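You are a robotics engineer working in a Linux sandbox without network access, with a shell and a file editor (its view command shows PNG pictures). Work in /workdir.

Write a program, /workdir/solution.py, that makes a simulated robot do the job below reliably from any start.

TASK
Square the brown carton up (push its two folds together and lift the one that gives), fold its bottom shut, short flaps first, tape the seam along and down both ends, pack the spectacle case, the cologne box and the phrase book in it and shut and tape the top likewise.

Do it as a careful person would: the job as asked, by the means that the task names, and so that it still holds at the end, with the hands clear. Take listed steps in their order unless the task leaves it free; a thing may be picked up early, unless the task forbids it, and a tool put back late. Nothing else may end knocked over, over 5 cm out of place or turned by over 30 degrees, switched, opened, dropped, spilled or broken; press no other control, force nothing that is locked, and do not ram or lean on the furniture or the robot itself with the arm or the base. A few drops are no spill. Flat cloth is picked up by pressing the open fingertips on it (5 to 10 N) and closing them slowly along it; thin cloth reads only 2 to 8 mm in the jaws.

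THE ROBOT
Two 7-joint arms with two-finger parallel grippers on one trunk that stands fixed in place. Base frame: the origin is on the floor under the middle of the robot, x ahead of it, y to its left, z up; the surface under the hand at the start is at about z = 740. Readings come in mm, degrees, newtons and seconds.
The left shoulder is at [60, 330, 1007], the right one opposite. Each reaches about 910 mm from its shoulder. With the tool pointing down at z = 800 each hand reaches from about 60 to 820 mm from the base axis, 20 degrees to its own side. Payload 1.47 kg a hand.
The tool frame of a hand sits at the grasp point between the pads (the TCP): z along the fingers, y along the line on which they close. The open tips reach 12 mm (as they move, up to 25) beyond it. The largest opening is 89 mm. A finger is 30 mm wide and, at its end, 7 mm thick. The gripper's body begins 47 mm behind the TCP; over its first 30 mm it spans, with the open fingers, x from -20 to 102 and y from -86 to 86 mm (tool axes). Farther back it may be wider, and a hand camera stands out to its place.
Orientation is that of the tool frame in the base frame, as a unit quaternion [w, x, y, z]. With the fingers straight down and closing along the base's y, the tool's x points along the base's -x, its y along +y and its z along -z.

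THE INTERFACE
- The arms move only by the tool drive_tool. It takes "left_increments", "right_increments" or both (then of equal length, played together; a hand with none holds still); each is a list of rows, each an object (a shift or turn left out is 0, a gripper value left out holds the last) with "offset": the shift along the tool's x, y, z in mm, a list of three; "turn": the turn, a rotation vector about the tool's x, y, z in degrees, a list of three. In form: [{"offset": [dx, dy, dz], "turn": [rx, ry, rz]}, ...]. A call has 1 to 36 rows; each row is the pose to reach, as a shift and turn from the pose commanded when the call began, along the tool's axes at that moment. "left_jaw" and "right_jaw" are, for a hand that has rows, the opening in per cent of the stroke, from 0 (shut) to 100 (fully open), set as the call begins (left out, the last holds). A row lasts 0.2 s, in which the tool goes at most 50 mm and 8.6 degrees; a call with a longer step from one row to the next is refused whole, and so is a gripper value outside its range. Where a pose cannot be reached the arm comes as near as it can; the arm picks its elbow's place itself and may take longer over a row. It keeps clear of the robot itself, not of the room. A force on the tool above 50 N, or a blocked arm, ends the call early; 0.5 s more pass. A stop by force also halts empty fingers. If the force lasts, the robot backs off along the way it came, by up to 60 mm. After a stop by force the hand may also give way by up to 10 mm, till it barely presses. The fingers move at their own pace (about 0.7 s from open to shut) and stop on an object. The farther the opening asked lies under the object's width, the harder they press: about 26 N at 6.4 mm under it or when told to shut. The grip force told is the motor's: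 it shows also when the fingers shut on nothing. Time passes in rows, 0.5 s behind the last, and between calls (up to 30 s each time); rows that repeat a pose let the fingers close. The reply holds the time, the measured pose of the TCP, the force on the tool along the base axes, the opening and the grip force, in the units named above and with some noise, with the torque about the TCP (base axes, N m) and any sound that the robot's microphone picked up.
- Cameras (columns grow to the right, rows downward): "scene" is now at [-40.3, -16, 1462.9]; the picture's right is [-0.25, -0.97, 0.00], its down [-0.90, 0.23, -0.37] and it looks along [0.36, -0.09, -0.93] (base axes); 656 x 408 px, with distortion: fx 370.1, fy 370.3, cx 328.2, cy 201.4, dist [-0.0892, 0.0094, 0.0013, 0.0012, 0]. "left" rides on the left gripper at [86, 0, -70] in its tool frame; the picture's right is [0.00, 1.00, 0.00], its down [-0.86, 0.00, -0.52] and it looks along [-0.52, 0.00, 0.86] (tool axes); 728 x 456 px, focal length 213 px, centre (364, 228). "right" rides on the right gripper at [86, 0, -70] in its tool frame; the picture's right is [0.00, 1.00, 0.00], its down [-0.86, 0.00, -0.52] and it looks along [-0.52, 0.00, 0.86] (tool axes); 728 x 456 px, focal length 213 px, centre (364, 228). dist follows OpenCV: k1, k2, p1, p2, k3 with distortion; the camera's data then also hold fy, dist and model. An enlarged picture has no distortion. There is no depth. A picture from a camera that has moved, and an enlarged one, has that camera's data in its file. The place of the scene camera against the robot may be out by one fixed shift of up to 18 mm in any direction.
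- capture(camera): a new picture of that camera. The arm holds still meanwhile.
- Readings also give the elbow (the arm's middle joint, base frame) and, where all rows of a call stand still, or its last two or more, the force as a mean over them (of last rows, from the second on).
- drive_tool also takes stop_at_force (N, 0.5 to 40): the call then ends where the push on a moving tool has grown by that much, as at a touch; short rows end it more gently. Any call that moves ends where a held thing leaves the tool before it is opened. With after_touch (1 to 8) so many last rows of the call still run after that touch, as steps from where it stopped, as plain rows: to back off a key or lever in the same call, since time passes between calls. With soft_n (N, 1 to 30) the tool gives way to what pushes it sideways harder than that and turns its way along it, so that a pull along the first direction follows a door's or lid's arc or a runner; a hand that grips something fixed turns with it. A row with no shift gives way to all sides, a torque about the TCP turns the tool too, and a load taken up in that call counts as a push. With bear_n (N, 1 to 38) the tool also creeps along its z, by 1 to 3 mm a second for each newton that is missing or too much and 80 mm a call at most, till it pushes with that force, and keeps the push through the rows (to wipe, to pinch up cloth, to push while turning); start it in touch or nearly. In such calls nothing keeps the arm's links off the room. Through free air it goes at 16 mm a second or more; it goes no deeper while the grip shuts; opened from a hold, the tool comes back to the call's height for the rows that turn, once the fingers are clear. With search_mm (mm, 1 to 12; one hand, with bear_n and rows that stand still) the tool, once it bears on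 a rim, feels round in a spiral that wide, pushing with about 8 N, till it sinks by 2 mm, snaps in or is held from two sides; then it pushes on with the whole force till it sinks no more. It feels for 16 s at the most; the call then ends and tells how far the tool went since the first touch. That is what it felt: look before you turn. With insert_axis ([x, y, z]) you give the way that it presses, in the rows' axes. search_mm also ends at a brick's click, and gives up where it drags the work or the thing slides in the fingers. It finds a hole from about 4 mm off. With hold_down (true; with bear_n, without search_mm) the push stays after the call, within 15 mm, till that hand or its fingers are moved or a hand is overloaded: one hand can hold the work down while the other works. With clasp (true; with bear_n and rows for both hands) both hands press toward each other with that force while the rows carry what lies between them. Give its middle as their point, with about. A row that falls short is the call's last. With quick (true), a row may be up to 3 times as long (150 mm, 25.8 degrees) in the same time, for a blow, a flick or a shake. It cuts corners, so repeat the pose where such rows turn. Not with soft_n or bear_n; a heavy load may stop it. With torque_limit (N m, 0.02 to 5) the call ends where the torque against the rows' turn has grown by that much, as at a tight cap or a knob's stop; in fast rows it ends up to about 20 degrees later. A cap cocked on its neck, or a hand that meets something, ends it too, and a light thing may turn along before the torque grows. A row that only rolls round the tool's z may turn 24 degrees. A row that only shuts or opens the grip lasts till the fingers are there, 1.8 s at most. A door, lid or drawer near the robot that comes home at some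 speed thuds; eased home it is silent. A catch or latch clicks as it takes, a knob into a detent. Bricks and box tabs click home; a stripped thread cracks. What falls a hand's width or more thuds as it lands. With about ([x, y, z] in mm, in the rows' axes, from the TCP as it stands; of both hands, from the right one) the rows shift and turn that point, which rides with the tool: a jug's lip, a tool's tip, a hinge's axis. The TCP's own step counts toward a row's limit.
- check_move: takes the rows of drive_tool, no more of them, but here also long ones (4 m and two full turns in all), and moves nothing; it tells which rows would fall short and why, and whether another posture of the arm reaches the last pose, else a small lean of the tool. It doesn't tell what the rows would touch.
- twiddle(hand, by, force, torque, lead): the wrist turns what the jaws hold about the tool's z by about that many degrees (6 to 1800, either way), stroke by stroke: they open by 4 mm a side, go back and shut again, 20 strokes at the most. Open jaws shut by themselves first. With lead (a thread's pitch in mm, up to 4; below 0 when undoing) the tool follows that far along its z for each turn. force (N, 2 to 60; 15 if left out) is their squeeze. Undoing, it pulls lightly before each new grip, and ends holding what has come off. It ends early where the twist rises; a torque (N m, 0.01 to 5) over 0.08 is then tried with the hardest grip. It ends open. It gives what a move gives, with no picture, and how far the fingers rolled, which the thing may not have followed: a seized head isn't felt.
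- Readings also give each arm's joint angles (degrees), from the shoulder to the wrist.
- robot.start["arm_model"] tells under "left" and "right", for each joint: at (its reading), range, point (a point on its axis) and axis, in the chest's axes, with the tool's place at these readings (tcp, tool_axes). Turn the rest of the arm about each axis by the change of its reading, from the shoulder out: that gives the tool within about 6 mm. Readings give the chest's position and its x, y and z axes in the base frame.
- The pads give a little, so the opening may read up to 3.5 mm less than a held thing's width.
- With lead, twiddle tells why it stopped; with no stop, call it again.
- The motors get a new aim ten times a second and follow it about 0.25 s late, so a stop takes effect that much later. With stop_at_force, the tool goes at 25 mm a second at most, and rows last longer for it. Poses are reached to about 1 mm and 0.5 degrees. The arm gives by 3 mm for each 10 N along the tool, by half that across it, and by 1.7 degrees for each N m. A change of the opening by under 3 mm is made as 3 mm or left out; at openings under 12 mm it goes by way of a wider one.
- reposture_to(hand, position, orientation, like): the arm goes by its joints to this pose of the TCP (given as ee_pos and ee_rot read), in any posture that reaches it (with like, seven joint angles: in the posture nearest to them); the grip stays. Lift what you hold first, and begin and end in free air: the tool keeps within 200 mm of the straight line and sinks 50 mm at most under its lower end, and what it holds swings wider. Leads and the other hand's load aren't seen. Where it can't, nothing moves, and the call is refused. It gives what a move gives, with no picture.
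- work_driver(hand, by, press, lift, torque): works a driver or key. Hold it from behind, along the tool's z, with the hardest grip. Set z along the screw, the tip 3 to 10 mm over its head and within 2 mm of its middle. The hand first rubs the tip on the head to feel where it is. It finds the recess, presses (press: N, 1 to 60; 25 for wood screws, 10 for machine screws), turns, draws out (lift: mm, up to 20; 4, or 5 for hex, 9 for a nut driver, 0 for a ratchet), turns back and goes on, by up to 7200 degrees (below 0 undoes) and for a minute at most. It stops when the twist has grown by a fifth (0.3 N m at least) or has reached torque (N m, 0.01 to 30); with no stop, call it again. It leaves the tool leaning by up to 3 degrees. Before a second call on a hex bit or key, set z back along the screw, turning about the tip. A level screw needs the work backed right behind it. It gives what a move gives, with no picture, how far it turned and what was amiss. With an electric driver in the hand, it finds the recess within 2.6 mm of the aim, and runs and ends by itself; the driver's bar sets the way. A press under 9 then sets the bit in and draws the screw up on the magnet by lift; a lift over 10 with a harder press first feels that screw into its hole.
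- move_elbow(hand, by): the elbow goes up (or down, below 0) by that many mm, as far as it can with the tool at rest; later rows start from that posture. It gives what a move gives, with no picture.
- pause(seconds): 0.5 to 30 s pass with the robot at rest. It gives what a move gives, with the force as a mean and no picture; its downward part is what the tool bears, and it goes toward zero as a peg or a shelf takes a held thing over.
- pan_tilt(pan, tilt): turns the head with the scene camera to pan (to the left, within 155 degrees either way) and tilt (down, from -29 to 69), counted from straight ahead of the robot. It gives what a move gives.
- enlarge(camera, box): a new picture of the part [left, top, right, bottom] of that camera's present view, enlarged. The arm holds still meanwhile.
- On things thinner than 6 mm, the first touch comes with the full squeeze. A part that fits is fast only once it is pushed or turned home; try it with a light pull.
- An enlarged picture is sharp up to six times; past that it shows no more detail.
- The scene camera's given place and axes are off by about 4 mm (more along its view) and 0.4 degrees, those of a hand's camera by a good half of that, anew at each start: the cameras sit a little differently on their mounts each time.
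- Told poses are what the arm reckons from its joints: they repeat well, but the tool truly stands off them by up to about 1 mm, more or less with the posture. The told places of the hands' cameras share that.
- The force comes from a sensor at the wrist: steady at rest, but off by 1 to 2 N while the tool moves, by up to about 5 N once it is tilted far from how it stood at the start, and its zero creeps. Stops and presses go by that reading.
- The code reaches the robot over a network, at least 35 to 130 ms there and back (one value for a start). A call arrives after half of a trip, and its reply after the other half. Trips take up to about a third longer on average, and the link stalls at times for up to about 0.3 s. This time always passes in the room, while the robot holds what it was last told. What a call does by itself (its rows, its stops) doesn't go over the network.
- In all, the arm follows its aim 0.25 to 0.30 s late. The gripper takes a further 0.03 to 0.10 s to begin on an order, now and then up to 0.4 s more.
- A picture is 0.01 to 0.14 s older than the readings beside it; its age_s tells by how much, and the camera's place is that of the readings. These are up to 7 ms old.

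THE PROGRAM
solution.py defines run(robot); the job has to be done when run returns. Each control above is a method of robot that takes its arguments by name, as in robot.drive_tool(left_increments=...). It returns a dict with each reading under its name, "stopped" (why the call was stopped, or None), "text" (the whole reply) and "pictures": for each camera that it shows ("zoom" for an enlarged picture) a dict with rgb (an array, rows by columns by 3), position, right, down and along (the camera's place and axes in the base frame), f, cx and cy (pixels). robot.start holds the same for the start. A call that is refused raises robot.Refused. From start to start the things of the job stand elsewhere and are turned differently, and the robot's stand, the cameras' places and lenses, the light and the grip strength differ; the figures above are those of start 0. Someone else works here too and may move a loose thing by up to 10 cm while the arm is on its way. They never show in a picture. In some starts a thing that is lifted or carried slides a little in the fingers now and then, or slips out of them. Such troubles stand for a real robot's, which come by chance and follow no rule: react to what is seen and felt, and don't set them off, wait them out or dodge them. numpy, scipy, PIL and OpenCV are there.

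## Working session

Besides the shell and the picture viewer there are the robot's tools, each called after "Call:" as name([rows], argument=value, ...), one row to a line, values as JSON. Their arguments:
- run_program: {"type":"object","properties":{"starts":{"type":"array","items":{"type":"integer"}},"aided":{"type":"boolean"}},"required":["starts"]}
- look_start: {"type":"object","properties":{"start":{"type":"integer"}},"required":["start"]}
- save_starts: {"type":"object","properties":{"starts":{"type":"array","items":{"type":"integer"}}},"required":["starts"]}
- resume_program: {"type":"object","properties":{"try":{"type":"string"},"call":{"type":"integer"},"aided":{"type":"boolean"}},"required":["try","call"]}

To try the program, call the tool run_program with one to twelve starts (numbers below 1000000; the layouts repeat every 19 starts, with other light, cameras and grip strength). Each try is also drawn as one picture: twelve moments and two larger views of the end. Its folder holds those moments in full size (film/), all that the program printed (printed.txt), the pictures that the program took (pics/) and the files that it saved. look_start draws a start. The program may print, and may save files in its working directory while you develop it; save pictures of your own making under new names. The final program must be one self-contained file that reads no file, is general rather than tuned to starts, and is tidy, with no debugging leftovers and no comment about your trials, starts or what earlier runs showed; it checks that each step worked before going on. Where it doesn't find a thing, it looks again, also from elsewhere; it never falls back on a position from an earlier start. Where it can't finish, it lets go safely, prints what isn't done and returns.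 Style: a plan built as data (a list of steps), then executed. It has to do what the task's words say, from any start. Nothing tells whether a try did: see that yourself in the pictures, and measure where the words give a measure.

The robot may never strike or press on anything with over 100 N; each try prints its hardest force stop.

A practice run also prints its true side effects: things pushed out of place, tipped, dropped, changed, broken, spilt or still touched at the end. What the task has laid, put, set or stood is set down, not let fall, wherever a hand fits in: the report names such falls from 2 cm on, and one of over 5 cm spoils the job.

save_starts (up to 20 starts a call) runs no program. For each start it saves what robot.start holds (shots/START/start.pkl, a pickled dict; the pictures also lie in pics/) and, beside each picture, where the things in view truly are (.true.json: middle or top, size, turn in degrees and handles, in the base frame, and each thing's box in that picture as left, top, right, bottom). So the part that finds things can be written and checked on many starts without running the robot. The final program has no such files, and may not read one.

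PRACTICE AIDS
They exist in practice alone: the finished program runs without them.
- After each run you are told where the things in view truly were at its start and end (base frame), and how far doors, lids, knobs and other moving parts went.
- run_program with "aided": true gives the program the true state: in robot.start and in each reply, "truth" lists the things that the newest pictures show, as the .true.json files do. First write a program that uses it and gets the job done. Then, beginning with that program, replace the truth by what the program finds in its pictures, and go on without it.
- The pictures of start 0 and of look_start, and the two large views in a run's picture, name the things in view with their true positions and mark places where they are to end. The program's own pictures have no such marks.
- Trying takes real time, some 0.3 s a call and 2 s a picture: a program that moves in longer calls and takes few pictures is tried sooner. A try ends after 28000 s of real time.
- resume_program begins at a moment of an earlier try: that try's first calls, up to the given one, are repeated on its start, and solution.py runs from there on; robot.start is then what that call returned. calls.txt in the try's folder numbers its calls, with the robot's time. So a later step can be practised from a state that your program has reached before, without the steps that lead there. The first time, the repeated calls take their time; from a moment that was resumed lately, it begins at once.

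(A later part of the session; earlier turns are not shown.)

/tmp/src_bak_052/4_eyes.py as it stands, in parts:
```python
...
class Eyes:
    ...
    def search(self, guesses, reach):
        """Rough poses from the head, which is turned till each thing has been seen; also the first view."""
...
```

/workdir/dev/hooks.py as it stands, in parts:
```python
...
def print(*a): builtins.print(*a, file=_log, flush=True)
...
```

```bash
cd /workdir && cat dev/looks.py dev/hooks.py dev/build dev/m; cat dev/t_over.py | head -60; nproc; df -h . | tail -1
```

```text
exec(open('/workdir/dev/offline.py').read())
def shot(run,tag):
    """view (arms hidden), picture, look record and last state for e.g. ('060_start81','r13')"""
    d='/workdir/runs/'+run; cam={'s':'scene','l':'left','r':'right'}[tag[0]]; k=int(tag[1:])
    L=[json.loads(l) for l in open(d+'/looks.jsonl')]; l=next(l for l in L if [cam,k] in l['shots'])
    p=load(sorted(glob.glob(f'{d}/pics/*_{cam}.png'))[k])
    S=[json.load(open(f)) for f in glob.glob(d+'/state*.json')]; S=[s for s in S if s['n']<=l['n']]
    return p,fake_hands(l['reply']).outlines(),l,max(S,key=lambda s:s['n'])
GUNSHOTS=[('060_start81',t) for t in 's8 r13 r15 r18 r19'.split()]+[('060_start83',t) for t in 's22 s25 r45'.split()]+[('060_start84','r14')]+[('060_start85',t) for t in 's22 r35 s23 r37'.split()]+[('060_start86',t) for t in 's23 r41 s25'.split()]

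# ======================= dev hooks
import os, builtins, json, time, traceback, pickle
_log = open('log.txt', 'w'); np.set_printoptions(precision=1, suppress=True, linewidth=170)
def print(*a): builtins.print(*a, file=_log, flush=True)
_call = Hands.call; _truth = open('truth.jsonl', 'w'); Hands.n = 0; VERBOSE = False; PEEK = 1
def _state(t):
    t = {x['name'].replace('brown carton ', ''): x for x in t}; g = lambda n: str(int(t[n]['now'])) if n in t else '?'; W = ('left', 'right', 'front', 'back')
    c = t.get('brown carton')
    return f"wall {g('left wall')} {g('right wall')} B " + ' '.join(g(w + ' bottom flap') for w in W) + ' T ' + ' '.join(g(w + ' top flap') for w in W) + (f" {[int(v) for v in c['centre']]} {c['yaw']:.0f} {c['tilt']}" if c else '')
def _logged(self, name, **k):
    try: r = _call(self, name, **k)
    except Trouble as t: print(f'   {Hands.n} REFUSED', str(t)[:200]); raise
    Hands.n += 1; Hands.moved |= name != 'capture'
    for sounds in re.findall(r'heard:(.*)', r['text']): _heard.extend(w[0] for w in re.findall(r'[a-z]+', sounds) if w in ('rip', 'snap'))
    if name == 'capture': _caps[k['camera']] += 1; _T.update({t['name'].replace('brown carton ', ''): t for t in r.get('truth') or []})
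    for l in r['text'].split('\n'):
        key = l.split(':')[0]
        if not (key.startswith(('left_', 'right_', 'chest', 'head p', 'time', 'taken', 'stops so far', 'hardest press')) or 'joints allow' in key or 'cy of its own' in l or 'as was asked' in l or l in ('heard: rip', 'heard: snap') or 'tool changed' in l or l == 'every row is in reach') and l.strip(): print(f'   {Hands.n} >>', l[:170])
    if r.get('truth') and name in ('capture', 'enlarge'): _truth.write(json.dumps({'n': Hands.n, 'time': r.get('time'), 'truth': r['truth']}) + '\n'); _truth.flush()
    if name == 'reposture_to': print(f"   {Hands.n} {k['hand'][0]} q", np.array(r[k['hand'] + '_joint angles']).astype(int), *(['like', np.array(k['like']).astype(int)] if np.abs(np.array(r[k['hand'] + '_joint angles']) - k['like']).max() > 10 else []), f'fault {Arm.last:.2f}')
    if VERBOSE and name == 'drive_tool':
        for h in SIDE:
            if h + '_increments' in k: print(f'   {Hands.n} {h[0]}', self.pose(h).p, 'F', self.force(h), 'w', self.opening(h), *([self.joints(h).astype(int)] if VERBOSE > 1 else []))
    return r
Hands.call = _logged
_plan = Hands.rank_postures
def _plan2(self, *a):
    r = _plan(self, *a); Arm.last = r[1].min(); return r
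Hands.rank_postures = _plan2
_view = Eyes.view; _find = find; _T = {}; _looks = open('looks.jsonl', 'w'); _caps = dict.fromkeys(('left', 'right', 'scene'), 0)
def _view2(self, cam, hidden=()):
    if Hands.moved: _T.clear()
    Hands.moved = False; v = _view(self, cam, hidden); v.cam = cam; v.n = Hands.n; v.shot = _caps[cam]; v.reply = {k: v for k, v in self.hands.reply.items() if k.endswith(('angles', 'width', 'ee_pos', 'ee_rot'))}; v.load = self.hands.load and self.hands.load.name; return v
Eyes.view = _view2; Hands.moved = True
def _true(name, pose):
    t = _T; g = lambda n: np.array(t[n]['centre'])
    if name in ITEMS or name == 'tape gun':
        n = 'red tape gun' if name == 'tape gun' else name
        if n not in t: return None
        return (g(n) - pose.place(vec(-141.5, 50.2, 0) if name == 'tape gun' else 0 * Y))[:2], (t[n]['yaw'] - pose.yaw + 45) % 90 - 45
    if 'brown carton' not in t: return None
    dy = t['brown carton']['yaw'] + 90 - pose.yaw
    if name == 'flat': return (g('brown carton') - pose.place(70 * Y))[:2], dy
    for a, b in (('left wall', 'right wall'), ('brown carton', 'back wall')):
        if a in t and b in t: return ((g(a) + g(b)) / 2 - pose.p)[:2], dy
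def find(name, views, guess, reach):
    s = _find(name, views, guess, reach); e = _true(name, s.pose); cams = ''.join(v.cam[0] for v in views)
    print(f'   see {name} [{cams}] at', s.pose.p[:2], f'{s.pose.yaw:.1f} bend {s.bend:.0f} misfit {s.misfit:.2f} moved {guess.gap(s.pose)[0]:.0f}', *(['err', -e[0], f'{-e[1]:.1f}'] if e else []))
    _looks.write(json.dumps({'shots': [[v.cam, v.shot] for v in views], 'n': Hands.n, 'load': views[0].load, 'reply': views[0].reply, 'shape': name, 'guess': [*guess.p[:2], guess.yaw], 'reach': reach, 'true': e and [*(s.pose.p[:2] + e[0]), s.pose.yaw + e[1]]}) + '\n'); _looks.flush()
    return s
_fih = find_in_hand
def find_in_hand(name, view, tool, grip):
    s = _fih(name, view, tool, grip); o = tool.inverse() @ s.pose @ grip
    t = [t for n, t in _T.items() if n.endswith(name)]
    print(f'   inhand {name}', o.p, f'{turn_between(np.eye(3), o.R)[1]:.1f} misfit {s.misfit:.2f}', *(['true centre', tool.inverse().place(np.array(t[0]['centre']))] if t else []))
    return s
_st = shows_tape
def shows_tape(view, carton, points):
    across = carton.place(points[:, None] + np.outer([-12, -6, 6, 12, -52, -42, 42, 52], X)); tint = view.sample(view.distance['card'] - view.distance['tape'], across)
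    print('   tape', view.cam, (100 * (np.median(tint[:, :4], 1) - np.median(tint[:, 4:], 1))).astype(int)); return _st(view, carton, points)
def _inhand(job):
    load = job.hands.load
    if load:
        t = [t for t in job.hands.call('capture', camera=load.hand).get('truth') or [] if t['name'].endswith(load.name)]
        if t:
            o = job.hands.pose(load.hand).inverse().place(np.array(t[0]['centre'])); first = _held.setdefault(id(load), (o, load))[0]
            if np.linalg.norm(o - first) > 4: print('   SLID', load.name, o - first); _held[id(load)] = (o, load)
_held = {}; _heard = []; note = print; _lower = Job.lower_load
def _lower2(self, pose):
    r = _lower(self, pose); print('seated at', r); return r
Job.lower_load = _lower2
def peek(job, tag=''):
    if PEEK == 0 and tag != '':
        if tag == 'cut': print('   heard', ''.join(_heard)); _heard.clear()
        elif job.hands.load: _heard.append('|')
        return
    _inhand(job)
    r = job.hands.call('capture', camera='scene')
    if r.get('truth'): print('   peek', tag, _state(r['truth']), *(['FL', job.hands.force('left'), 'FR', job.hands.force('right'), ''.join(_heard)] if tag != '' else []))
def _save(job, i):
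    f = lambda p: [*p.p[:2], p.yaw]
    json.dump({'n': Hands.n, 'shape': job.shape, 'things': {n: f(p) for n, p in job.things.items()}, 'places': {n: f(p) for n, p in job.places.items() if n == GUN}, 'room': list(map(float, job.room)), 'carton': f(job.carton)}, open(f'state{i}.json', 'w'))
def _traced(f):
    def g():
        try: return f()
        except (Trouble, ValueError): print('   at', [f'{f.name}:{f.lineno}' for f in traceback.extract_tb(__import__('sys').exc_info()[2])][1:], 'call', Hands.n); raise
    return g
_carry_out = carry_out; _make_plan = make_plan; SPAN = [0, 99]
def make_plan(job):
    plan = [s._replace(actions=[_traced(a) for a in s.actions], check=s.check and _traced(s.check)) for s in _make_plan(job)]
    job.recover = _traced(job.recover); job.titles = [s.title for s in plan]; _save(job, SPAN[0])
    return plan[SPAN[0]:SPAN[1]] + [Step('extra', [partial(f, job)]) for f in EXTRA]
EXTRA = []
def carry_out(job, step):
    i = job.titles.index(step.title, getattr(job, 'at', SPAN[0])) if step.title in job.titles else 98; job.at = i
    print(f'== {i} {step.title} call {Hands.n} t {job.hands.reply["time"]:.0f}')
    ok = _carry_out(job, step); peek(job); _save(job, i + 1)
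    if i == 0: print('   room', np.array(job.room))
    return ok
def resume(first, last, state, model):
    SPAN[:] = first, last; init = Job.__init__
    def f(self, robot):
        robot.start = {**robot.start, **model} if state else robot.start
        if 'left_ee_pos' not in robot.start: robot.start = {**robot.start, **robot.pause(seconds=.5)}
        init(self, robot)
        if state:
            Hands.n = state['n']; self.things = {n: on_table(*v) for n, v in state['things'].items()}; self.room = Room(*state['room'])
            self.places = {n: on_table(*v) for n, v in state.get('places', {}).items()}; self.carton = on_table(*state['carton']); self.shape = state.get('shape'); self.site = self.carton
    Job.__init__ = f
#!/usr/bin/env python3
"""build [final] [truth] [v|vv] [from=RUN:STEP] [to=STEP] [extra=file]"""
import sys,glob,json,pickle,os
os.chdir('/workdir'); A=dict((a.split('=')+[1])[:2] for a in sys.argv[1:])
parts=sorted(glob.glob('src/*.py'))
s=''.join(open(p).read() for p in parts)
import re
if 'final' in A: s=re.sub(r'(?m)^ +(peek|note)\(.*\n','',s)
if 'truth' in A: s+=open('dev/truth_eyes.py').read()
if 'final' not in A:
    s+=open('dev/hooks.py').read()
    if 'v' in A or 'vv' in A: s+='VERBOSE = %d\n'%(2 if 'vv' in A else 1)
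    if 'quiet' in A: s+='PEEK = 0\n'
    first,state,model=0,None,None
    if 'from' in A:
        run,first=map(int,A['from'].split(':')); d=glob.glob(f"runs/{run:03d}_start{A.get('s','*')}")[0]; state=json.load(open(f'{d}/state{first}.json'))
        st=pickle.load(open('shots/%d/start.pkl'%(int(d.split('start')[1])%19),'rb')); model={k:st[k] for k in('arm_model','chest position','chest axes')}
        print('resume',os.path.basename(d),state['n'])
    s+=f"resume({first}, {int(A.get('to',99))}, {state!r}, {model!r})\n"
    if 'extra' in A: s+=open(A['extra']).read()
open('solution.py','w').write(s); compile(s,'solution.py','exec')
#!/usr/bin/env python3
"""m FIRST [LAST] [s=START] [n=MAXLINES]: short summary of runs (only the unusual lines)"""
import sys,glob,re
O=dict(a.split('=') for a in sys.argv[1:] if '=' in a); P=[a for a in sys.argv[1:] if '=' not in a]
a=int(P[0]); b=int(P[1]) if len(P)>1 else 9999; N=int(O.get('n',14))
for d in sorted(glob.glob('/workdir/runs/*'),key=lambda d:(int(d.split('/')[-1].split('_')[0]),d)):
    n=int(d.split('/')[-1].split('_')[0])
    if not a<=n<=b or ('s' in O and d.split('start')[1] not in O['s'].split(',')): continue
    try: L=open(d+'/log.txt').read().split('\n')
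    except FileNotFoundError: print(d,'no log'); continue
    step=''; out=[]; heard=[]; first=None
    for i,l in enumerate(L):
        s=l.strip(); add=lambda t:out.append(f' [{step}] '+re.sub(r' +',' ',t))
        if l.startswith('=='): step=l.split()[1]; continue
        m=re.search(r' fault (-?[\d.]+)$',l)
        if m and not s.startswith('pack'):
            if float(m[1])>1.3: add(s[:100])
        elif s.startswith('see '):
            mis=float(re.search(r'misfit ([\d.]+)',s)[1]); mv=int(re.search(r'moved (\d+)',s)[1]); e=re.search(r'err \[(.*)\] (\S+)',s)
            big=e and (max(abs(float(v)) for v in e[1].split())>(25 if '[s]' in s else 9) or abs(float(e[2]))>(6 if '[s]' in s else 3))
            former=L[i+1].strip().startswith('see ') and '[lr]' in s and L[i+1].split('[')[0]!=l.split('[')[0] and '[lr]' in L[i+1]
            if former:
                m2=float(re.search(r'misfit ([\d.]+)',L[i+1])[1])
                if mis<m2+.02: add(f'close call {mis} vs {m2} '+s[:20])
            elif mis>.17 or big or (mv>35 and step!='0'): add(s[:120])
        elif s.startswith('inhand'):
            v=[float(x) for x in re.search(r'\[(.*?)\]',s)[1].split()]; ang=float(re.search(r'\] (\S+) misfit',s)[1]); mis=float(re.search(r'misfit ([\d.]+)',s)[1])
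            if mis>.17 or abs(v[0])>8 or abs(ang)>(5 if 'gun' in s else 8): add(s[:100])
        elif s.startswith('heard'): heard.append(s[6:])
        elif s.startswith('tape '):
            if min(map(int,re.findall(r'-?\d+',s)))<45: add(s)
        elif s.startswith('area'):
            if 0<float(s[5:])<.5: add(s[:10])
        elif s.startswith(('put back at','seated at')):
            if abs(float(s.split()[-1]))>7: add(s[:18])
        elif s.startswith('pack fault'):
            if float(s.split()[-1])>1: add(s[:16])
        elif s.startswith('lift'):
            if s!='lift -1': add(s)
        elif s.startswith("at ["): add(re.sub(r"[\[\]',]",'',s)[:90])
        elif 'held thing left' in l or 'heard: rip' in l or s.startswith(('width','sunk','room','end pic','span','peek')): pass
        elif s: add(s.replace('(the readings are from after the stop)','').replace('the force on the tool passed its limit','limit').split('; the commanded')[0][:130])
    print('#####',d.split('/')[-1],'step',step,*heard)
    print('\n'.join(out[:N])+(f'\n ... {len(out)-N} more' if len(out)>N else ''))
exec(open('/workdir/dev/looks.py').read())
ims=[]
S=[('060_start81',t) for t in 's8 r13 s10 s13 l10 r18 r19'.split()]+[('060_start83',t) for t in 's22 s23 s24 s25 l27 r45'.split()]+[('060_start84',t) for t in 's8 l10 r14'.split()]+[('060_start85',t) for t in 's22 r35 s23 r37'.split()]+[('060_start86',t) for t in 's23 r41 s25 s28'.split()]
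for r,t in S:
    p,b,l,s=shot(r,t); v=View(p,b); wide=l['reach']>200; guess=on_table(*l['guess'])
    if wide: v.hide([q for n,w in s['things'].items() if n in ITEMS for q in outline(n,on_table(*w))]+outline(s['shape'],on_table(*s['carton'])))
    R=[find(n,[v],guess,l['reach']) for n in (GUN,OVERTURNED)]
    print(r[-2:],t,*[f'{s.pose.p[:2]} {s.pose.yaw:.1f} {s.misfit:.2f} {v.shows_whole(n,s.pose)} |' for n,s in zip((GUN,OVERTURNED),R)])
2
/dev/vda        252G  4.0G   78G   5% /
```

```bash
cd /workdir && grep -h "see .*\[s\]" runs/0[4-6]*/log.txt | sed -E 's/.*see (.*) \[s\].*misfit ([0-9.]+).*/\1 \2/' | awk '{m=$NF; $NF=""; k=$0; b=int(m*50)/50; c[k" "b]++} END{for(i in c) print i, c[i]}' | sort | awk '{printf "%s | ", $0} END{print ""}'; dev/m 63 n=6 | cut -c1-150 | head -90
```

```text
bottom folded  0.02 23 | bottom folded  0.04 4 | bottom folded  0.06 4 | bottom folded  0.08 5 | bottom folded  0.18 2 | bottom folded  0.2 1 | cologne box  0.02 136 | flared  0.02 18 | flared  0.04 20 | flared  0.06 1 | flat  0.02 76 | flat  0.04 2 | flat  0.06 1 | overturned tape gun  0.02 3 | overturned tape gun  0.04 6 | overturned tape gun  0.06 5 | overturned tape gun  0.08 1 | overturned tape gun  0.1 2 | overturned tape gun  0.12 14 | overturned tape gun  0.14 14 | overturned tape gun  0.16 6 | overturned tape gun  0.18 6 | overturned tape gun  0.2 4 | overturned tape gun  0.22 1 | overturned tape gun  0.24 5 | overturned tape gun  0.26 2 | overturned tape gun  0.28 1 | overturned tape gun  0.34 1 | overturned tape gun  0.38 1 | overturned tape gun  0.4 1 | overturned tape gun  0.42 2 | overturned tape gun  0.44 1 | overturned tape gun  0.48 3 | overturned tape gun  0.5 2 | overturned tape gun  0.52 2 | overturned tape gun  0.54 2 | overturned tape gun  0.56 11 | overturned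 tape gun  0.58 3 | overturned tape gun  1 37 | phrase book  0.02 146 | phrase book  0.04 5 | phrase book  0.06 4 | spectacle case  0.02 68 | spectacle case  0.04 45 | spectacle case  0.06 13 | spectacle case  0.08 2 | spectacle case  0.14 1 | spectacle case  0.26 1 | tape gun  0.02 127 | tape gun  0.04 7 | tape gun  0.06 7 | tape gun  0.08 2 | tape gun  0.1 6 | tape gun  0.12 3 | tape gun  0.14 2 | tape gun  0.18 1 | tape gun  0.24 2 | tape gun  0.26 1 | tape gun  0.28 3 | tape gun  0.3 25 | tape gun  0.32 19 | tape gun  0.34 13 | tape gun  0.36 11 | tape gun  0.38 1 | tape gun  0.4 1 | tape gun  0.42 2 | tape gun  0.44 3 | tape gun  0.46 3 | tape gun  0.48 2 | tape gun  0.5 3 | tape gun  0.52 1 | tape gun  0.54 4 | tape gun  0.56 2 | tape gun  0.58 1 | tape gun  0.6 1 | tape gun  1 45 | top folded  0.02 6 | top folded  0.04 1 | tube  0.02 1 | 
##### 063_start100 step 16 rr|r|||r|rrrrrrr|r|rrr|s rr|r|||r|rrrrrrr|r|rr|s
 [5] 218 >> heard: thud
 [5] at put_back:1399 _lower2:1716 lower_load:1389 move:397 play:354 check_load:384 call 218
 [5] Could not tape the bottom: the tape gun slipped out of the fingers.
 [5] see tape gun [s] at [ 522.7 -675.5] -4.2 bend -0 misfit 0.03 moved 94 err [ 14.3 -22.1] 0.8
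 [5] see overturned tape gun [s] at [ 74.4 -659.5] 178.2 bend 0 misfit 0.03 moved 481
 [5] see tape gun [s] at [ 523.7 -676.7] -5.0 bend -0 misfit 0.04 moved 95 err [ 16. -21.5] 0.0
 ... 4 more
##### 063_start101 step 16 rr|r|||r|rrrrrrr|r|rr|s rrr|r|||r|rrrrrrr|r|rr|s
 [5] inhand tape gun [ 0.4 -2. 0.8] -5.9 misfit 0.03 true centre [ 32.5 -17.4 47. ]
 [14] 447 >> heard: thud
 [14] at lay_strip:1418 enter:1026 begin:489 withdraw:436 move:397 play:354 check_load:384 call 
 [14] Could not tape the top: the tape gun slipped out of the fingers.
 [14] see tape gun [s] at [ 693.9 -752.5] 8.3 bend 7 misfit 0.02 moved 171
 [14] see overturned tape gun [s] at [ 247.4 -857.9] -163.8 bend 0 misfit 0.06 moved 513
 ... 1 more
##### 063_start102 step 16 rrr|r|||r|rrrrrrr|r|rr|s rr|r|||r|rrrrrrr|r|rrr|s
 [11] inhand cologne box [-15.1 0.8 22.5] 42.2 misfit 0.08 true centre [-18.6 -0.3 16.6]
 [11] at pack:1497 take:1379 call 360
 [11] Could not pack the cologne box: the cologne box is not well in the fingers.
 [11] inhand cologne box [-6.1 0.5 11.3] -7.8 misfit 1.00 true centre [-17.9 0.2 16.5]
 [12] inhand phrase book [-4.5 0.8 0.5] 0.2 misfit 1.00 true centre [-20.3 0. 15.7]
##### 063_start103 step 2
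 [0] see tape gun [s] at [340.7 505.6] -126.7 bend -0 misfit 0.11 moved 744 err [ 75.5 1090.1] 35.3
 [2] at square_up:1180 feel_way:1090 feel_way:401 require:35 call 52
 [2] Could not square the carton up: something is in the way.
 [2] see tape gun [s] at [337.9 506.9] -127.8 bend -0 misfit 0.11 moved 3 err [ 74.3 1097.9] 32.2
 [2] close call 0.04 vs 0.3 see flat [lr] at [ 3
 [2] see tube [lr] at [ 365.4 -328.2] -10.3 bend -65 misfit 0.30 moved 85 err [-19.1 -68.2] -11.3
 ... 23 more
##### 063_start104 step 16 rrr|r|||r|rrrrrrr|r|rr|s rrr|r|||r|rrrrrrr|r|rrr|s
 [5] at lay_strip:1418 enter:1026 begin:489 withdraw:436 move:397 play:354 check_load:384 call 
 [5] Could not tape the bottom: the tape gun slipped out of the fingers.
 [5] see overturned tape gun [s] at [ 542.6 -397.9] 64.2 bend -0 misfit 0.41 moved 197 err [ 162.1 -144.9] 71.2
 [5] tape left [-5 -4 -4 0 0 7 -1 0 0]
 [12] at pack:1497 take:1381 move:397 play:354 check_load:384 call 404
 [12] Could not pack the phrase book: the phrase book slipped out of the fingers.
 ... 2 more
##### 063_start105 step 16 rr|r|||r|rrrrrrr|r|rrr|s rr|r|||r|rrrrrrr|r|rr|s
 [5] see tape gun [r] at [ 647.1 -618.4] -12.6 bend 2 misfit 0.04 moved 78 err [-3. 0.5] 1.4
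##### 063_start106 step 16 rrr|r|||r|rrrrrrr|r|rrr|s rr|r|||r|rrrrrrr|r|rr|s
 [5] inhand tape gun [ 0.7 -3.1 11.3] -15.0 misfit 0.03 true centre [ 28.2 -17.7 61.3]
 [10] inhand spectacle case [-8.9 1.8 14.8] -2.2 misfit 0.04 true centre [16.5 0.2 26. ]
 [11] at pack:1498 move:397 play:354 check_load:384 call 360
 [11] Could not pack the cologne box: the cologne box slipped out of the fingers.
 [12] pack fault 31.12
 [12] seated at 48.32048
 ... 4 more
##### 063_start95 step 16 rr|r|||r|rrrrrrr|r|rrr|s rr|r|||r|rrrrrrr|r|rrr|s
 [5] inhand tape gun [0.6 1.9 6.5] -6.2 misfit 0.03 true centre [ 34.6 -17.9 48.6]
 [10] inhand spectacle case [-84.5 -2.3 16.7] -2.6 misfit 0.04 true centre [-49.1 0.5 27.2]
 [10] at pack:1497 take:1379 call 321
 [10] Could not pack the spectacle case: the spectacle case is not well in the fingers.
 [10] see spectacle case [s] at [314.9 153.4] 12.7 bend -0 misfit 0.03 moved 73 err [-3.1 9.4] 0.7
 [14] at lay_strip:1418 enter:1026 begin:489 withdraw:436 move:397 play:354 check_load:384 call 
 ... 5 more
##### 063_start96 step 16 rrr|r|||r|rrrrrrr|r|rr|s rr|r|||r|rrrrrrr|r|rr|s
 [3] 86 >> right hand out of reach, approached as far as the arm can: row 2 (row 2: the arm would meet the robot's body; short by 9.0 m
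 [3] at roll:1207 carry_carton:1106 move:397 play:361 call 88
 [3] Could not stand it bottom up: a pose is out of reach.
 [3] see tube [s] at [ 395.2 -128.9] 0.4 bend 10 misfit 0.02 moved 92
 [3] close call 0.03 vs 0.23 see tube [lr] at [ 3
 [3] see upended [lr] at [391.1 -88.2] -88.6 bend -33 misfit 0.23 moved 41 err [-5.9 40.8] -89.6
 ... 6 more
##### 063_start97 step 16 rrr|r|||r|rrrrrrr|r|rr|s rr|r|||r|rrrrrrr|r|rr|s
 [10] see spectacle case [l] at [402.5 36. ] -0.4 bend 10 misfit 0.12 moved 14 err [-9.5 2. ] -0.4
 [10] 321 >> heard: thud
 [10] at pack:1498 move:397 play:354 check_load:384 call 321
 [10] Could not pack the spectacle case: the spectacle case slipped out of the fingers.
 [11] pack fault 9.170
 [12] inhand phrase book [-4.8 -0.9 2.1] 0.6 misfit 1.00 true centre [-18. -0.5 15.7]
##### 063_start98 step 16 rrr|r|||r|rrrrrrr|r|rr|s rr|r|||r|rrrrrrr|r|rrr|s
 [5] 156 >> heard: thud
 [5] at lay_strip:1418 enter:1026 begin:489 withdraw:436 move:397 play:354 check_load:384 call 
 [5] Could not tape the bottom: the tape gun slipped out of the fingers.
 [5] see tape gun [s] at [ 652.9 -613.2] 13.2 bend 0 misfit 0.02 moved 84
 [5] see overturned tape gun [s] at [ 629.6 -519.9] 21.8 bend 3 misfit 0.16 moved 43 err [ 261.1 -269.9] 25.8
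 [5] tape left [ 2 2 0 10 4 -2 0 0 0]
 ... 10 more
##### 063_start99 step 16 rrr|r|||r|rrrrrrr|r|rr|s rr|r|||r|rrrrrrr|r|rr|s
 [11] pack fault 1.919
 [12] inhand phrase book [-5. 2.4 6.6] 0.6 misfit 1.00 true centre [-19. -0.5 16.3]
 [12] at pack:1497 take:1381 move:397 play:354 check_load:384 call 399
 [12] Could not pack the phrase book: the phrase book slipped out of the fingers.
```

```bash
cd /workdir && awk '/^== 11/,/^== 13/' runs/063_start106/log.txt | cut -c1-170; echo; awk '/^== 3/,/^== 4/' runs/063_start96/log.txt | cut -c1-260; echo; awk '/^== 10/,/^== 12/' runs/063_start97/log.txt | cut -c1-170
```

```text
== 11 pack the cologne box call 345 t 612
pack fault 0.039246629714674706
   347 l q [ 18  17   3  67  -1  95 -47] fault 0.04
   see cologne box [l] at [610.5  82. ] -66.2 bend 0 misfit 0.06 moved 20 err [-1.5  4. ] -0.2
   see cologne box [l] at [609.7  81.4] -66.0 bend 11 misfit 0.06 moved 1 err [-2.3  3.4] -0.0
   inhand cologne box [-2.7  1.3 10.2] -2.1 misfit 0.07 true centre [-14.5  -0.1  16.2]
   360 >> stopped in row 5 (left hand): the held thing left the tool; the commanded pose is now the measured one
   at ['pack:1498', 'move:397', 'play:354', 'check_load:384'] call 360
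Could not pack the cologne box: the cologne box slipped out of the fingers.
   363 l q [-42 -38  -5 123  -3  95 -46] fault 0.10
   see flared [s] at [ 405.5 -205.3] 2.3 bend 2 misfit 0.04 moved 12
   see tape gun [s] at [ 693.5 -564.6] 11.6 bend -0 misfit 0.02 moved 18
   see cologne box [s] at [627.9  87.8] -63.8 bend 0 misfit 0.02 moved 19 err [16.9 10.8] 2.2
   see phrase book [s] at [746.6 107. ] 83.8 bend 0 misfit 0.04 moved 0 err [ 8.6 10. ] 0.8
area 0.0
pack fault 0.09646034057312912
   372 l q [ 19  17   2  68  -1  94 -41] fault 0.10
   see cologne box [l] at [609.6  80.7] -66.2 bend 0 misfit 0.06 moved 20 err [-1.4  3.7] -0.2
   see cologne box [l] at [608.7  81. ] -66.2 bend 0 misfit 0.07 moved 1 err [-2.3  4. ] -0.2
   inhand cologne box [-1.7  1.5 10. ] -1.4 misfit 0.09 true centre [-13.8   0.9  16.8]
   see flared [l] at [ 388.1 -204.3] 2.2 bend -2 misfit 0.03 moved 17 err [-5.4  6.7] 0.2
   see flared [l] at [ 387.9 -204.7] 2.2 bend -4 misfit 0.04 moved 0 err [-5.6  6.3] 0.2
   inhand cologne box [-0.8  0.7  9.4] -1.6 misfit 0.08 true centre [-14.2   0.4  17.4]
seated at 0.8992547774917057
area 1.4733630826972588
   peek  wall 87 87 B 90 90 90 90 T 0 0 -42 -42 [465, -205, 790] -88 90
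== 12 pack the phrase book call 399 t 692
pack fault 31.12021484300952
   401 l q [19 24 -2 72  1 48  0] fault 0.08
   see phrase book [l] at [739.5  96.6] 82.6 bend -0 misfit 0.03 moved 13 err [ 1.5 -0.4] -0.4
   see phrase book [l] at [639.   96.2] 82.7 bend 4 misfit 0.03 moved 1 err [ 1.  -0.8] 0.7
pack fault 0.1130827025019086
   422 l q [ 24  17  -6  67   2  94 -78] fault 0.11
   see phrase book [l] at [637.7  99.3] 82.9 bend -0 misfit 0.03 moved 3 err [-0.3  2.3] 0.9
   inhand phrase book [-4.8  0.5  9. ] -1.2 misfit 0.07 true centre [-16.4   0.3  15.8]
   see flared [l] at [ 389.8 -217.9] 1.1 bend -0 misfit 0.06 moved 13 err [-3.7 -6.9] -0.9
   inhand phrase book [-3.   0.2  6.5] 3.6 misfit 0.03 true centre [-17.6  -0.6  17.8]
seated at 48.32048277564593
   at ['pack:1500', 'require:35'] call 438
Could not pack the phrase book: the phrase book does not go in.
   440 l q [ 31   8 -14  65   2 105 -79] fault 0.16
   inhand phrase book [-5.4  0.5 10.2] -1.1 misfit 0.06 true centre [-16.8   0.4  16.9]
seated at -0.2834780512669113
   452 l q [-42 -38  -5 123  -3  95 -46] fault 0.11
   see flared [s] at [ 407.6 -207.9] 2.8 bend -1 misfit 0.04 moved 20
   see tape gun [s] at [ 693.5 -564.4] 11.7 bend 0 misfit 0.02 moved 0
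   see phrase book [s] at [645.6 107.3] 80.3 bend -0 misfit 0.03 moved 11 err [ 8.6 11.3] -2.7
area 0.0
pack fault 0.11945060111393901
   461 l q [ 17  17   1  67   0  95 -81] fault 0.12
   see phrase book [l] at [637.4  99. ] 82.7 bend -0 misfit 0.03 moved 12 err [0.4 3. ] -0.3
   inhand phrase book [-3.8  1.2  8.4] -0.6 misfit 0.06 true centre [-17.    0.8  16.3]
   see flared [l] at [ 395.3 -202. ] 2.4 bend 9 misfit 0.08 moved 14 err [ 1.3 10.5] -0.6
   inhand phrase book [-2.6  0.7  5.7] 1.0 misfit 0.03 true centre [-17.3  -0.7  15.9]
seated at 3.4046317056956923
area 0.865286321988296
   peek  wall 87 87 B 90 90 90 90 T 0 0 -42 -42 [466, -206, 790] -87 90
== 13 fold the top shut call 484 t 854

== 3 stand it bottom up call 71 t 130
   73 l q [ 93 -65 -43 149 -70  38 -17] fault 0.38
   74 r q [  25  -65  -52  136    4   65 -123] like [  56 -103  -48  133  -38   79  -85] fault 0.97
   see tube [lr] at [ 393.5 -119.7] -0.0 bend 3 misfit 0.03 moved 1 err [-1.  -1.2] -0.0
   86 >> right hand out of reach, approached as far as the arm can: row 2 (row 2: the arm would meet the robot's body; short by 9.0 mm and 0.0 degrees)
   at ['roll:1207', 'carry_carton:1106', 'move:397', 'play:361'] call 88
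Could not stand it bottom up: a pose is out of reach.
   90 l q [ 26 -59 -35 119 -32 111  -5] fault 0.15
   94 r q [-28 -39 -13 122  -8  96 -40] fault 0.13
   see tube [s] at [ 395.2 -128.9] 0.4 bend 10 misfit 0.02 moved 92
   see tape gun [s] at [ 611.8 -470.5] 10.6 bend 0 misfit 0.02 moved 1
   see spectacle case [s] at [370.1 235.2] -2.0 bend 1 misfit 0.07 moved 0 err [0.1 0.2] 0.0
   see cologne box [s] at [588.9 144.9] -6.1 bend 0 misfit 0.02 moved 0 err [4.9 2.9] 3.9
   see phrase book [s] at [576.2 253.2] -21.4 bend 0 misfit 0.02 moved 0 err [-2.8  1.2] 1.6
   100 l q [ 25 -23  -2 121  29  71 106] fault 0.14
   101 r q [-29  -9  -7 103  24 105  55] fault 0.10
   see tube [lr] at [ 396.7 -127.7] 0.8 bend 8 misfit 0.03 moved 2 err [-0.3  1.3] -0.2
   see upended [lr] at [391.1 -88.2] -88.6 bend -33 misfit 0.23 moved 41 err [-5.9 40.8] -89.6
   108 l q [ 94 -63 -43 149 -73  37 -14] fault 0.38
   109 r q [  26  -65  -52  136    4   65 -124] like [  54 -101  -49  133  -35   77  -88] fault 0.82
   see tube [lr] at [ 395.8 -130.1] 0.9 bend 8 misfit 0.03 moved 1 err [-1.2 -1.1] -0.1
   127 l q [ 61 -20 -21 118  19  60 123] fault 0.21
   128 r q [-17 -13 -19 106  22 104  57] fault 0.20
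   see tube [lr] at [ 375.6 -219. ] -69.7 bend 16 misfit 0.25 moved 5 err [-5.4  2. ] -69.7
   see upended [lr] at [ 380.2 -219. ] -0.5 bend 0 misfit 0.05 moved 1 err [-0.8  2. ] -0.5
   peek  wall 88 88 B 0 0 0 0 T 0 0 ? 0 [309, -220, 859] -90 90
== 4 fold the bottom shut call 134 t 264

== 10 pack the spectacle case call 304 t 569
pack fault 0.08480390747831287
   306 r q [-22 -40 -16 122 -10  96 -36] fault 0.10
   310 l q [ 27 -11  15 102   3  89  42] fault 0.08
   see spectacle case [l] at [402.5  36. ] -0.4 bend 10 misfit 0.12 moved 14 err [-9.5  2. ] -0.4
   inhand spectacle case [ 3.9 -1.3 14.1] -1.0 misfit 0.04 true centre [31.6  0.3 26.5]
   321 >> heard: thud
   321 >> stopped in row 8 (left hand): the held thing left the tool; the commanded pose is now the measured one
   at ['pack:1498', 'move:397', 'play:354', 'check_load:384'] call 321
Could not pack the spectacle case: the spectacle case slipped out of the fingers.
   323 l q [-42 -38  -5 123  -3  94 -47] fault 0.12
   see flared [s] at [ 383.7 -251.8] 1.6 bend 16 misfit 0.04 moved 5
   see tape gun [s] at [ 720.6 -681.5] -5.1 bend 0 misfit 0.03 moved 2
   see spectacle case [s] at [416.  29.] 7.7 bend -0 misfit 0.04 moved 15 err [-0. -3.] -1.3
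   see cologne box [s] at [404.7 -63. ] 4.1 bend -0 misfit 0.02 moved 0 err [ 2.7 -2. ] 0.1
   see phrase book [s] at [599.9   5.1] 63.2 bend -0 misfit 0.02 moved 0 err [-2.1 -3.9] 0.2
area 0.0
pack fault 0.050094141054303404
   332 r q [ -5 -31 -11 117  -5  92 -23] fault 0.04
   see spectacle case [r] at [420.5  33.1] 8.7 bend -0 misfit 0.08 moved 6 err [4.5 1.1] -0.3
   inhand spectacle case [-5.9 -0.8  8.3] -2.1 misfit 0.04 true centre [16.9 -0.5 26.4]
   see flared [r] at [ 380.2 -247.2] 1.6 bend -7 misfit 0.05 moved 6 err [-0.8  1.8] -0.4
   inhand spectacle case [-6.8 -1.2  7. ] -1.9 misfit 0.03 true centre [16.7 -0.5 25.8]
seated at 3.3819482679093653
area 0.8799949086462266
   peek  wall 87 87 B 90 90 90 90 T 0 0 -43 -42 [452, -243, 790] -88 90
== 11 pack the cologne box call 355 t 648
pack fault 9.170023160045718
   357 r q [-17 -18  -1 108   0  89 -55] fault 0.07
   see cologne box [r] at [398.3 -61.9] 3.5 bend 4 misfit 0.08 moved 6 err [-3.7 -0.9] -0.5
   see cologne box [r] at [472.9   1.8] 3.4 bend 9 misfit 0.09 moved 2 err [-3.1 -0.2] -0.6
pack fault 0.03360933545851695
   377 r q [-22 -13   4 104   0  89 -21] fault 0.03
   see cologne box [r] at [474.    2.9] 3.6 bend -0 misfit 0.07 moved 2 err [-2.   0.9] -0.4
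   inhand cologne box [-3.5 -1.   4.7] -2.3 misfit 0.17 true centre [-16.2  -0.2  16.4]
   see flared [r] at [ 379.8 -245.3] 1.5 bend -5 misfit 0.03 moved 2 err [-0.7  3.7] -0.5
   inhand cologne box [-2.5 -1.2  4.2] -3.3 misfit 0.12 true centre [-15.9  -0.1  16.5]
seated at 1.2059704730413614
area 0.7972961911161872
   peek  wall 87 87 B 90 90 90 90 T 0 0 -43 -42 [452, -243, 790] -88 90
== 12 pack the phrase book call 400 t 729
```

```bash
cd /workdir && cat dev/offline.py dev/dry.py dev/t_dry.py dev/do | cut -c1-220
```

```text
import glob,pickle,sys,json,time
exec(''.join(open(p).read() for p in sorted(glob.glob('/workdir/src/*.py'))))
sys.path.insert(0,'/workdir/dev')
from pic import load
from PIL import Image
np.set_printoptions(precision=1,suppress=True,linewidth=170)
START=pickle.load(open('/workdir/shots/0/start.pkl','rb'))
class FakeRobot: start=START
def fake_hands(reply=None):
    h=Hands(FakeRobot); h.reply={**START,**(reply or {})}; h.aim={k:h.pose(k) for k in SIDE}; return h
def set_joints(h,hand,q):
    p,R,_,_=h.arms[hand].forward(np.array(q,float)[None]); x,y,z,w=Rotation.from_matrix(R[0]).as_quat()
    h.reply={**h.reply,hand+'_joint angles':list(q),hand+'_ee_pos':p[0],hand+'_ee_rot':[w,x,y,z]}; h.aim[hand]=h.pose(hand)
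HOME={'left':vec(-42,-38,-5,123,-3,94,-46),'right':vec(6,-50,-30,121,-23,103,-19)}
def draw(view,rgb,name,s,colours=None):
    ev=view.evidence(colours or SHAPES[name].colour); im=np.stack([np.clip(-ev,0,1)*120+ev.clip(0,1)*255,ev.clip(0,1)*255,np.clip(-ev,0,1)*160],2)*.5+np.clip(view.light*1.3,0,255)[...,None]*.5
    im=im.astype(np.uint8).copy()
    if s is not None:
        m=view.mask([s.pose.place(p) for p in SHAPES[name].parts(s.bend)]); cv2.drawContours(im,cv2.findContours(m,cv2.RETR_LIST,cv2.CHAIN_APPROX_NONE)[0],-1,(0,255,255),1)
    return im
def tile(ims,cols,w,out='/tmp/s.png'):
    ims=[cv2.resize(i,(w,int(w*456/728)),interpolation=cv2.INTER_AREA) for i in ims]
    while len(ims)%cols: ims.append(ims[0]*0)
    Image.fromarray(np.vstack([np.hstack(ims[i:i+cols]) for i in range(0,len(ims),cols)])).save(out)
def hand_boxes(w):
    t=tip_reach(w); h=w/2; k=float(np.interp(w,[0,55,64,88.7],[52,75,78.5,86]))
    B=[]
    for s in(-1,1):
        B+=[(-15,15,*sorted((s*h,s*(h+7))),t-9,t),(-15,15,*sorted((s*h,s*(h+13))),t-43,t-9),(-20,20,*sorted((s*h*.7,s*(h+13+k)/2)),t-60,t-43),(-20,20,*sorted((s*20,s*k)),t-85,t-58)]
    return np.array(B+[(-38,38,-52,52,-110,-47),(-42,42,-42,42,-280,-110),(70,106,-15,15,-97,-65),(38,80,-10,10,-125,-95),(-57,-32,-17,17,-120,-80)],float)
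def hand_points(w):
    return np.vstack([np.stack(np.meshgrid(*[np.linspace(b[2*i],b[2*i+1],max(2,int((b[2*i+1]-b[2*i])/14)+1)) for i in range(3)]),-1).reshape(-1,3) for b in hand_boxes(w)])
def box_dist(P,B):
    c=(B[:,0::2]+B[:,1::2])/2; h=(B[:,1::2]-B[:,0::2])/2; d=np.abs(P[:,None]-c)-h
    return (np.linalg.norm(np.maximum(d,0),axis=2)+np.minimum(d.max(2),0)).min(1)
def hand_gap(a,wa,b,wb): return box_dist((b.inverse()@a).place(hand_points(wa)),hand_boxes(wb)).min()
"""kinematic dry run of the whole job: dry(flat, things, room, site) -> faults per step"""
exec(open('/workdir/dev/offline.py').read())
def peek(*a): pass
def note(*a): print(*a)
class DryHands(Hands):
    def __init__(s):
        super().__init__(FakeRobot); s.reply=dict(START); s.log=[]
        for h in SIDE: set_joints(s,h,HOME[h])
    def rank_postures(s,*a):
        r=super().rank_postures(*a); s.last=r[1].min(); return r
    def falling_short(s,rows):
        for h,r in rows.items():
            g=np.array([a.gap(b) for a,b in zip(r,r[1:])]).sum(0); s.longest=np.maximum(getattr(s,'longest',0),g)
        return []
    def call(s,name,**k):
        if name=='reposture_to': set_joints(s,k['hand'],k['like']); s.log.append(s.last)
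        return {'stopped':None}
    def play(s,rows,openings=None,**o):
        for h,ps in rows.items():
            q=s.joints(h)[None]
            for p in ps[2::3]+ps[-1:]: q,m=s.arms[h].solve(q,p,3)
            set_joints(s,h,q[0]); s.aim[h]=ps[-1]
    def check_load(s): pass
    def press(s,*a,**k): pass
    def pose(s,h): return s.aim[h] if hasattr(s,'aim') and not getattr(s,'raw',0) else Hands.pose(s,h)
    def opening(s,h): return s.load.grip.width if s.load else 50
_sj=set_joints
def set_joints(h,hand,q): h.raw=1; _sj(h,hand,q); h.raw=0
class DryEyes:
    def __init__(s,h): s.hands=h
    def look(s,c): return []
    def load_in_hand(s): return s.hands.load.grip.tool.inverse()
    def watch_load(s): return 0,0
def dry(flat,things,room,steps=range(1,17),show=('pack fault',)):
    global require,print,find,shows_tape,area_inside
    job=Job(FakeRobot); job.hands=DryHands(); job.eyes=DryEyes(job.hands); job.carton,job.things,job.room=flat,dict(things),room
    out=[]; notes=[]
    import builtins; require=lambda *a:None; print=lambda *a:notes.append(round(float(a[1]),2)) if a[0] in show else None; find=lambda n,v,g,r:Sighting(g,0,0)
    job.is_packed=lambda n:job.things.pop(n)
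    plan=make_plan(job)
    for i in steps:
        job.hands.log=[]
        for a in plan[i].actions: a()
        if plan[i].check: plan[i].check()
        out.append(round(float(max(job.hands.log or [0])),2))
    print=builtins.print
    return job.carton.p[:2],job.hands.longest,out,notes
def layout(k):
    T={t['name']:t for c in('scene','left','right') for t in json.load(open(f'/workdir/shots/{k}/pics/000_{c}.true.json'))['things']}
    st=pickle.load(open(f'/workdir/shots/{k}/start.pkl','rb')); h=fake_hands(st); V=[View(st['pictures'][c],h.outlines()) for c in('scene','left','right')]
    def thing(n):
        t=T.get({'flat':'brown carton','tape gun':'red tape gun'}.get(n,n))
        if t is None: return min((find(n,[v],on_table(450,-200),900) for v in V),key=lambda s:s.misfit).pose
        if n=='flat': return on_table(*t['centre'][:2],t['yaw']+90)@Pose(-70*Y,np.eye(3))
        if n=='tape gun': return on_table(*t['centre'][:2],t['yaw'])@Pose(vec(141.5,-50.2,0),np.eye(3))
        return on_table(*t['centre'][:2],t['yaw']+(90 if t['size'][0]<t['size'][1] else 0))
    flat=thing('flat'); things={n:thing(n) for n in['tape gun',*ITEMS]}
    return flat,things,find_room(V[0],flat,things)
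def saved(k):
    f,t,r=pickle.load(open('/workdir/dev/layouts.pkl','rb'))[k]; return on_table(*f),{n:on_table(*p) for n,p in t.items()},Room(*r)
exec(open('/workdir/dev/dry.py').read())
for k in map(int,sys.argv[1:]):
    f,t,r=saved(k); print(k,*dry(f,t,r),flush=True)
#!/bin/bash
# run a python edit script from stdin with ed.py loaded
cd /workdir/dev && python3 -c "from ed import *
import sys; exec(sys.stdin.read())"
```

```bash
cd /workdir && python3 - <<'E'
import glob,re,numpy as np
R={}
for f in glob.glob('runs/0[5-6]*/log.txt'):
    step=None
    for l in open(f):
        if l.startswith('=='): step=l.split()[1]
        m=re.search(r'see flared \[(\w+)\].*err \[(.*)\] (\S+)',l)
        if m: R.setdefault((step,m[1]),[]).append([*map(float,m[2].split()),float(m[3])])
for k,v in sorted(R.items()):
    v=np.array(v); print(k,len(v),v.mean(0).round(1),v.std(0).round(1),np.abs(v).max(0))
E
grep -c "does not go in" runs/0[5-6]*/log.txt | grep -v ":0"; grep -h "seated at" runs/0[5-6]*/log.txt | awk '{print int($3/3)*3}' | sort -n | uniq -c
```

```text
('10', 'l') 12 [-2.3  2.1 -0.1] [3.1 1.2 0.4] [8.3 4.3 0.7]
('10', 'r') 23 [-1.3  1.9  0.1] [1.7 1.5 0.3] [4.1 5.5 0.7]
('11', 'l') 23 [19.5 65.4  7.5] [ 59.5 203.6  43.9] [214.7 741.3 190.4]
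('11', 'r') 39 [12.2 -4.6  0.1] [19.   8.5  1.2] [48.2 23.8  5.5]
('11', 's') 2 [22.9 -4.  -1.4] [0.8 0.1 0.2] [23.7  4.   1.6]
('12', 'l') 12 [-1.1  1.1 -0.5] [2.2 4.  0.4] [ 4.6 10.5  0.9]
('12', 'lr') 36 [-2.2  0.9  0.7] [1.9 1.7 0.8] [6.  4.3 3.2]
('12', 'r') 9 [-1.2 -0.3 -0.4] [1.9 3.5 0.4] [6.1 5.9 1.1]
('12', 's') 1 [ 2.9 -0.4  0.4] [0. 0. 0.] [2.9 0.4 0.4]
('13', 'l') 4 [-3.9 -0.8 -0.7] [1.1 1.  0.7] [5.1 1.9 1.6]
('13', 'lr') 22 [-2.9  0.8  0.9] [2.2 2.  1.3] [7.1 5.9 4. ]
('13', 'r') 4 [-3.  -2.6 -0.9] [1.5 0.5 0.2] [4.  3.2 1.3]
('14', 'lr') 8 [-1.7  0.9  0.1] [1.7 1.3 0.2] [3.5 3.  0.4]
('8', 'lr') 20 [-1.7  0.8  0.1] [1.3 1.3 0.3] [3.8 3.8 0.6]
('9', 'l') 13 [-1.9  1.8  0.1] [2.7 1.4 0.3] [7.7 3.  0.6]
('9', 'lr') 11 [-2.1  0.1  0.1] [1.5 1.1 0.5] [4.3 2.6 0.9]
('9', 'r') 11 [-1.1  1.3  0.1] [1.2 1.  0.3] [3.1 3.1 0.5]
runs/063_start106/log.txt:1
      2 -3
    112 0
     22 3
      1 6
      1 9
      1 48
```

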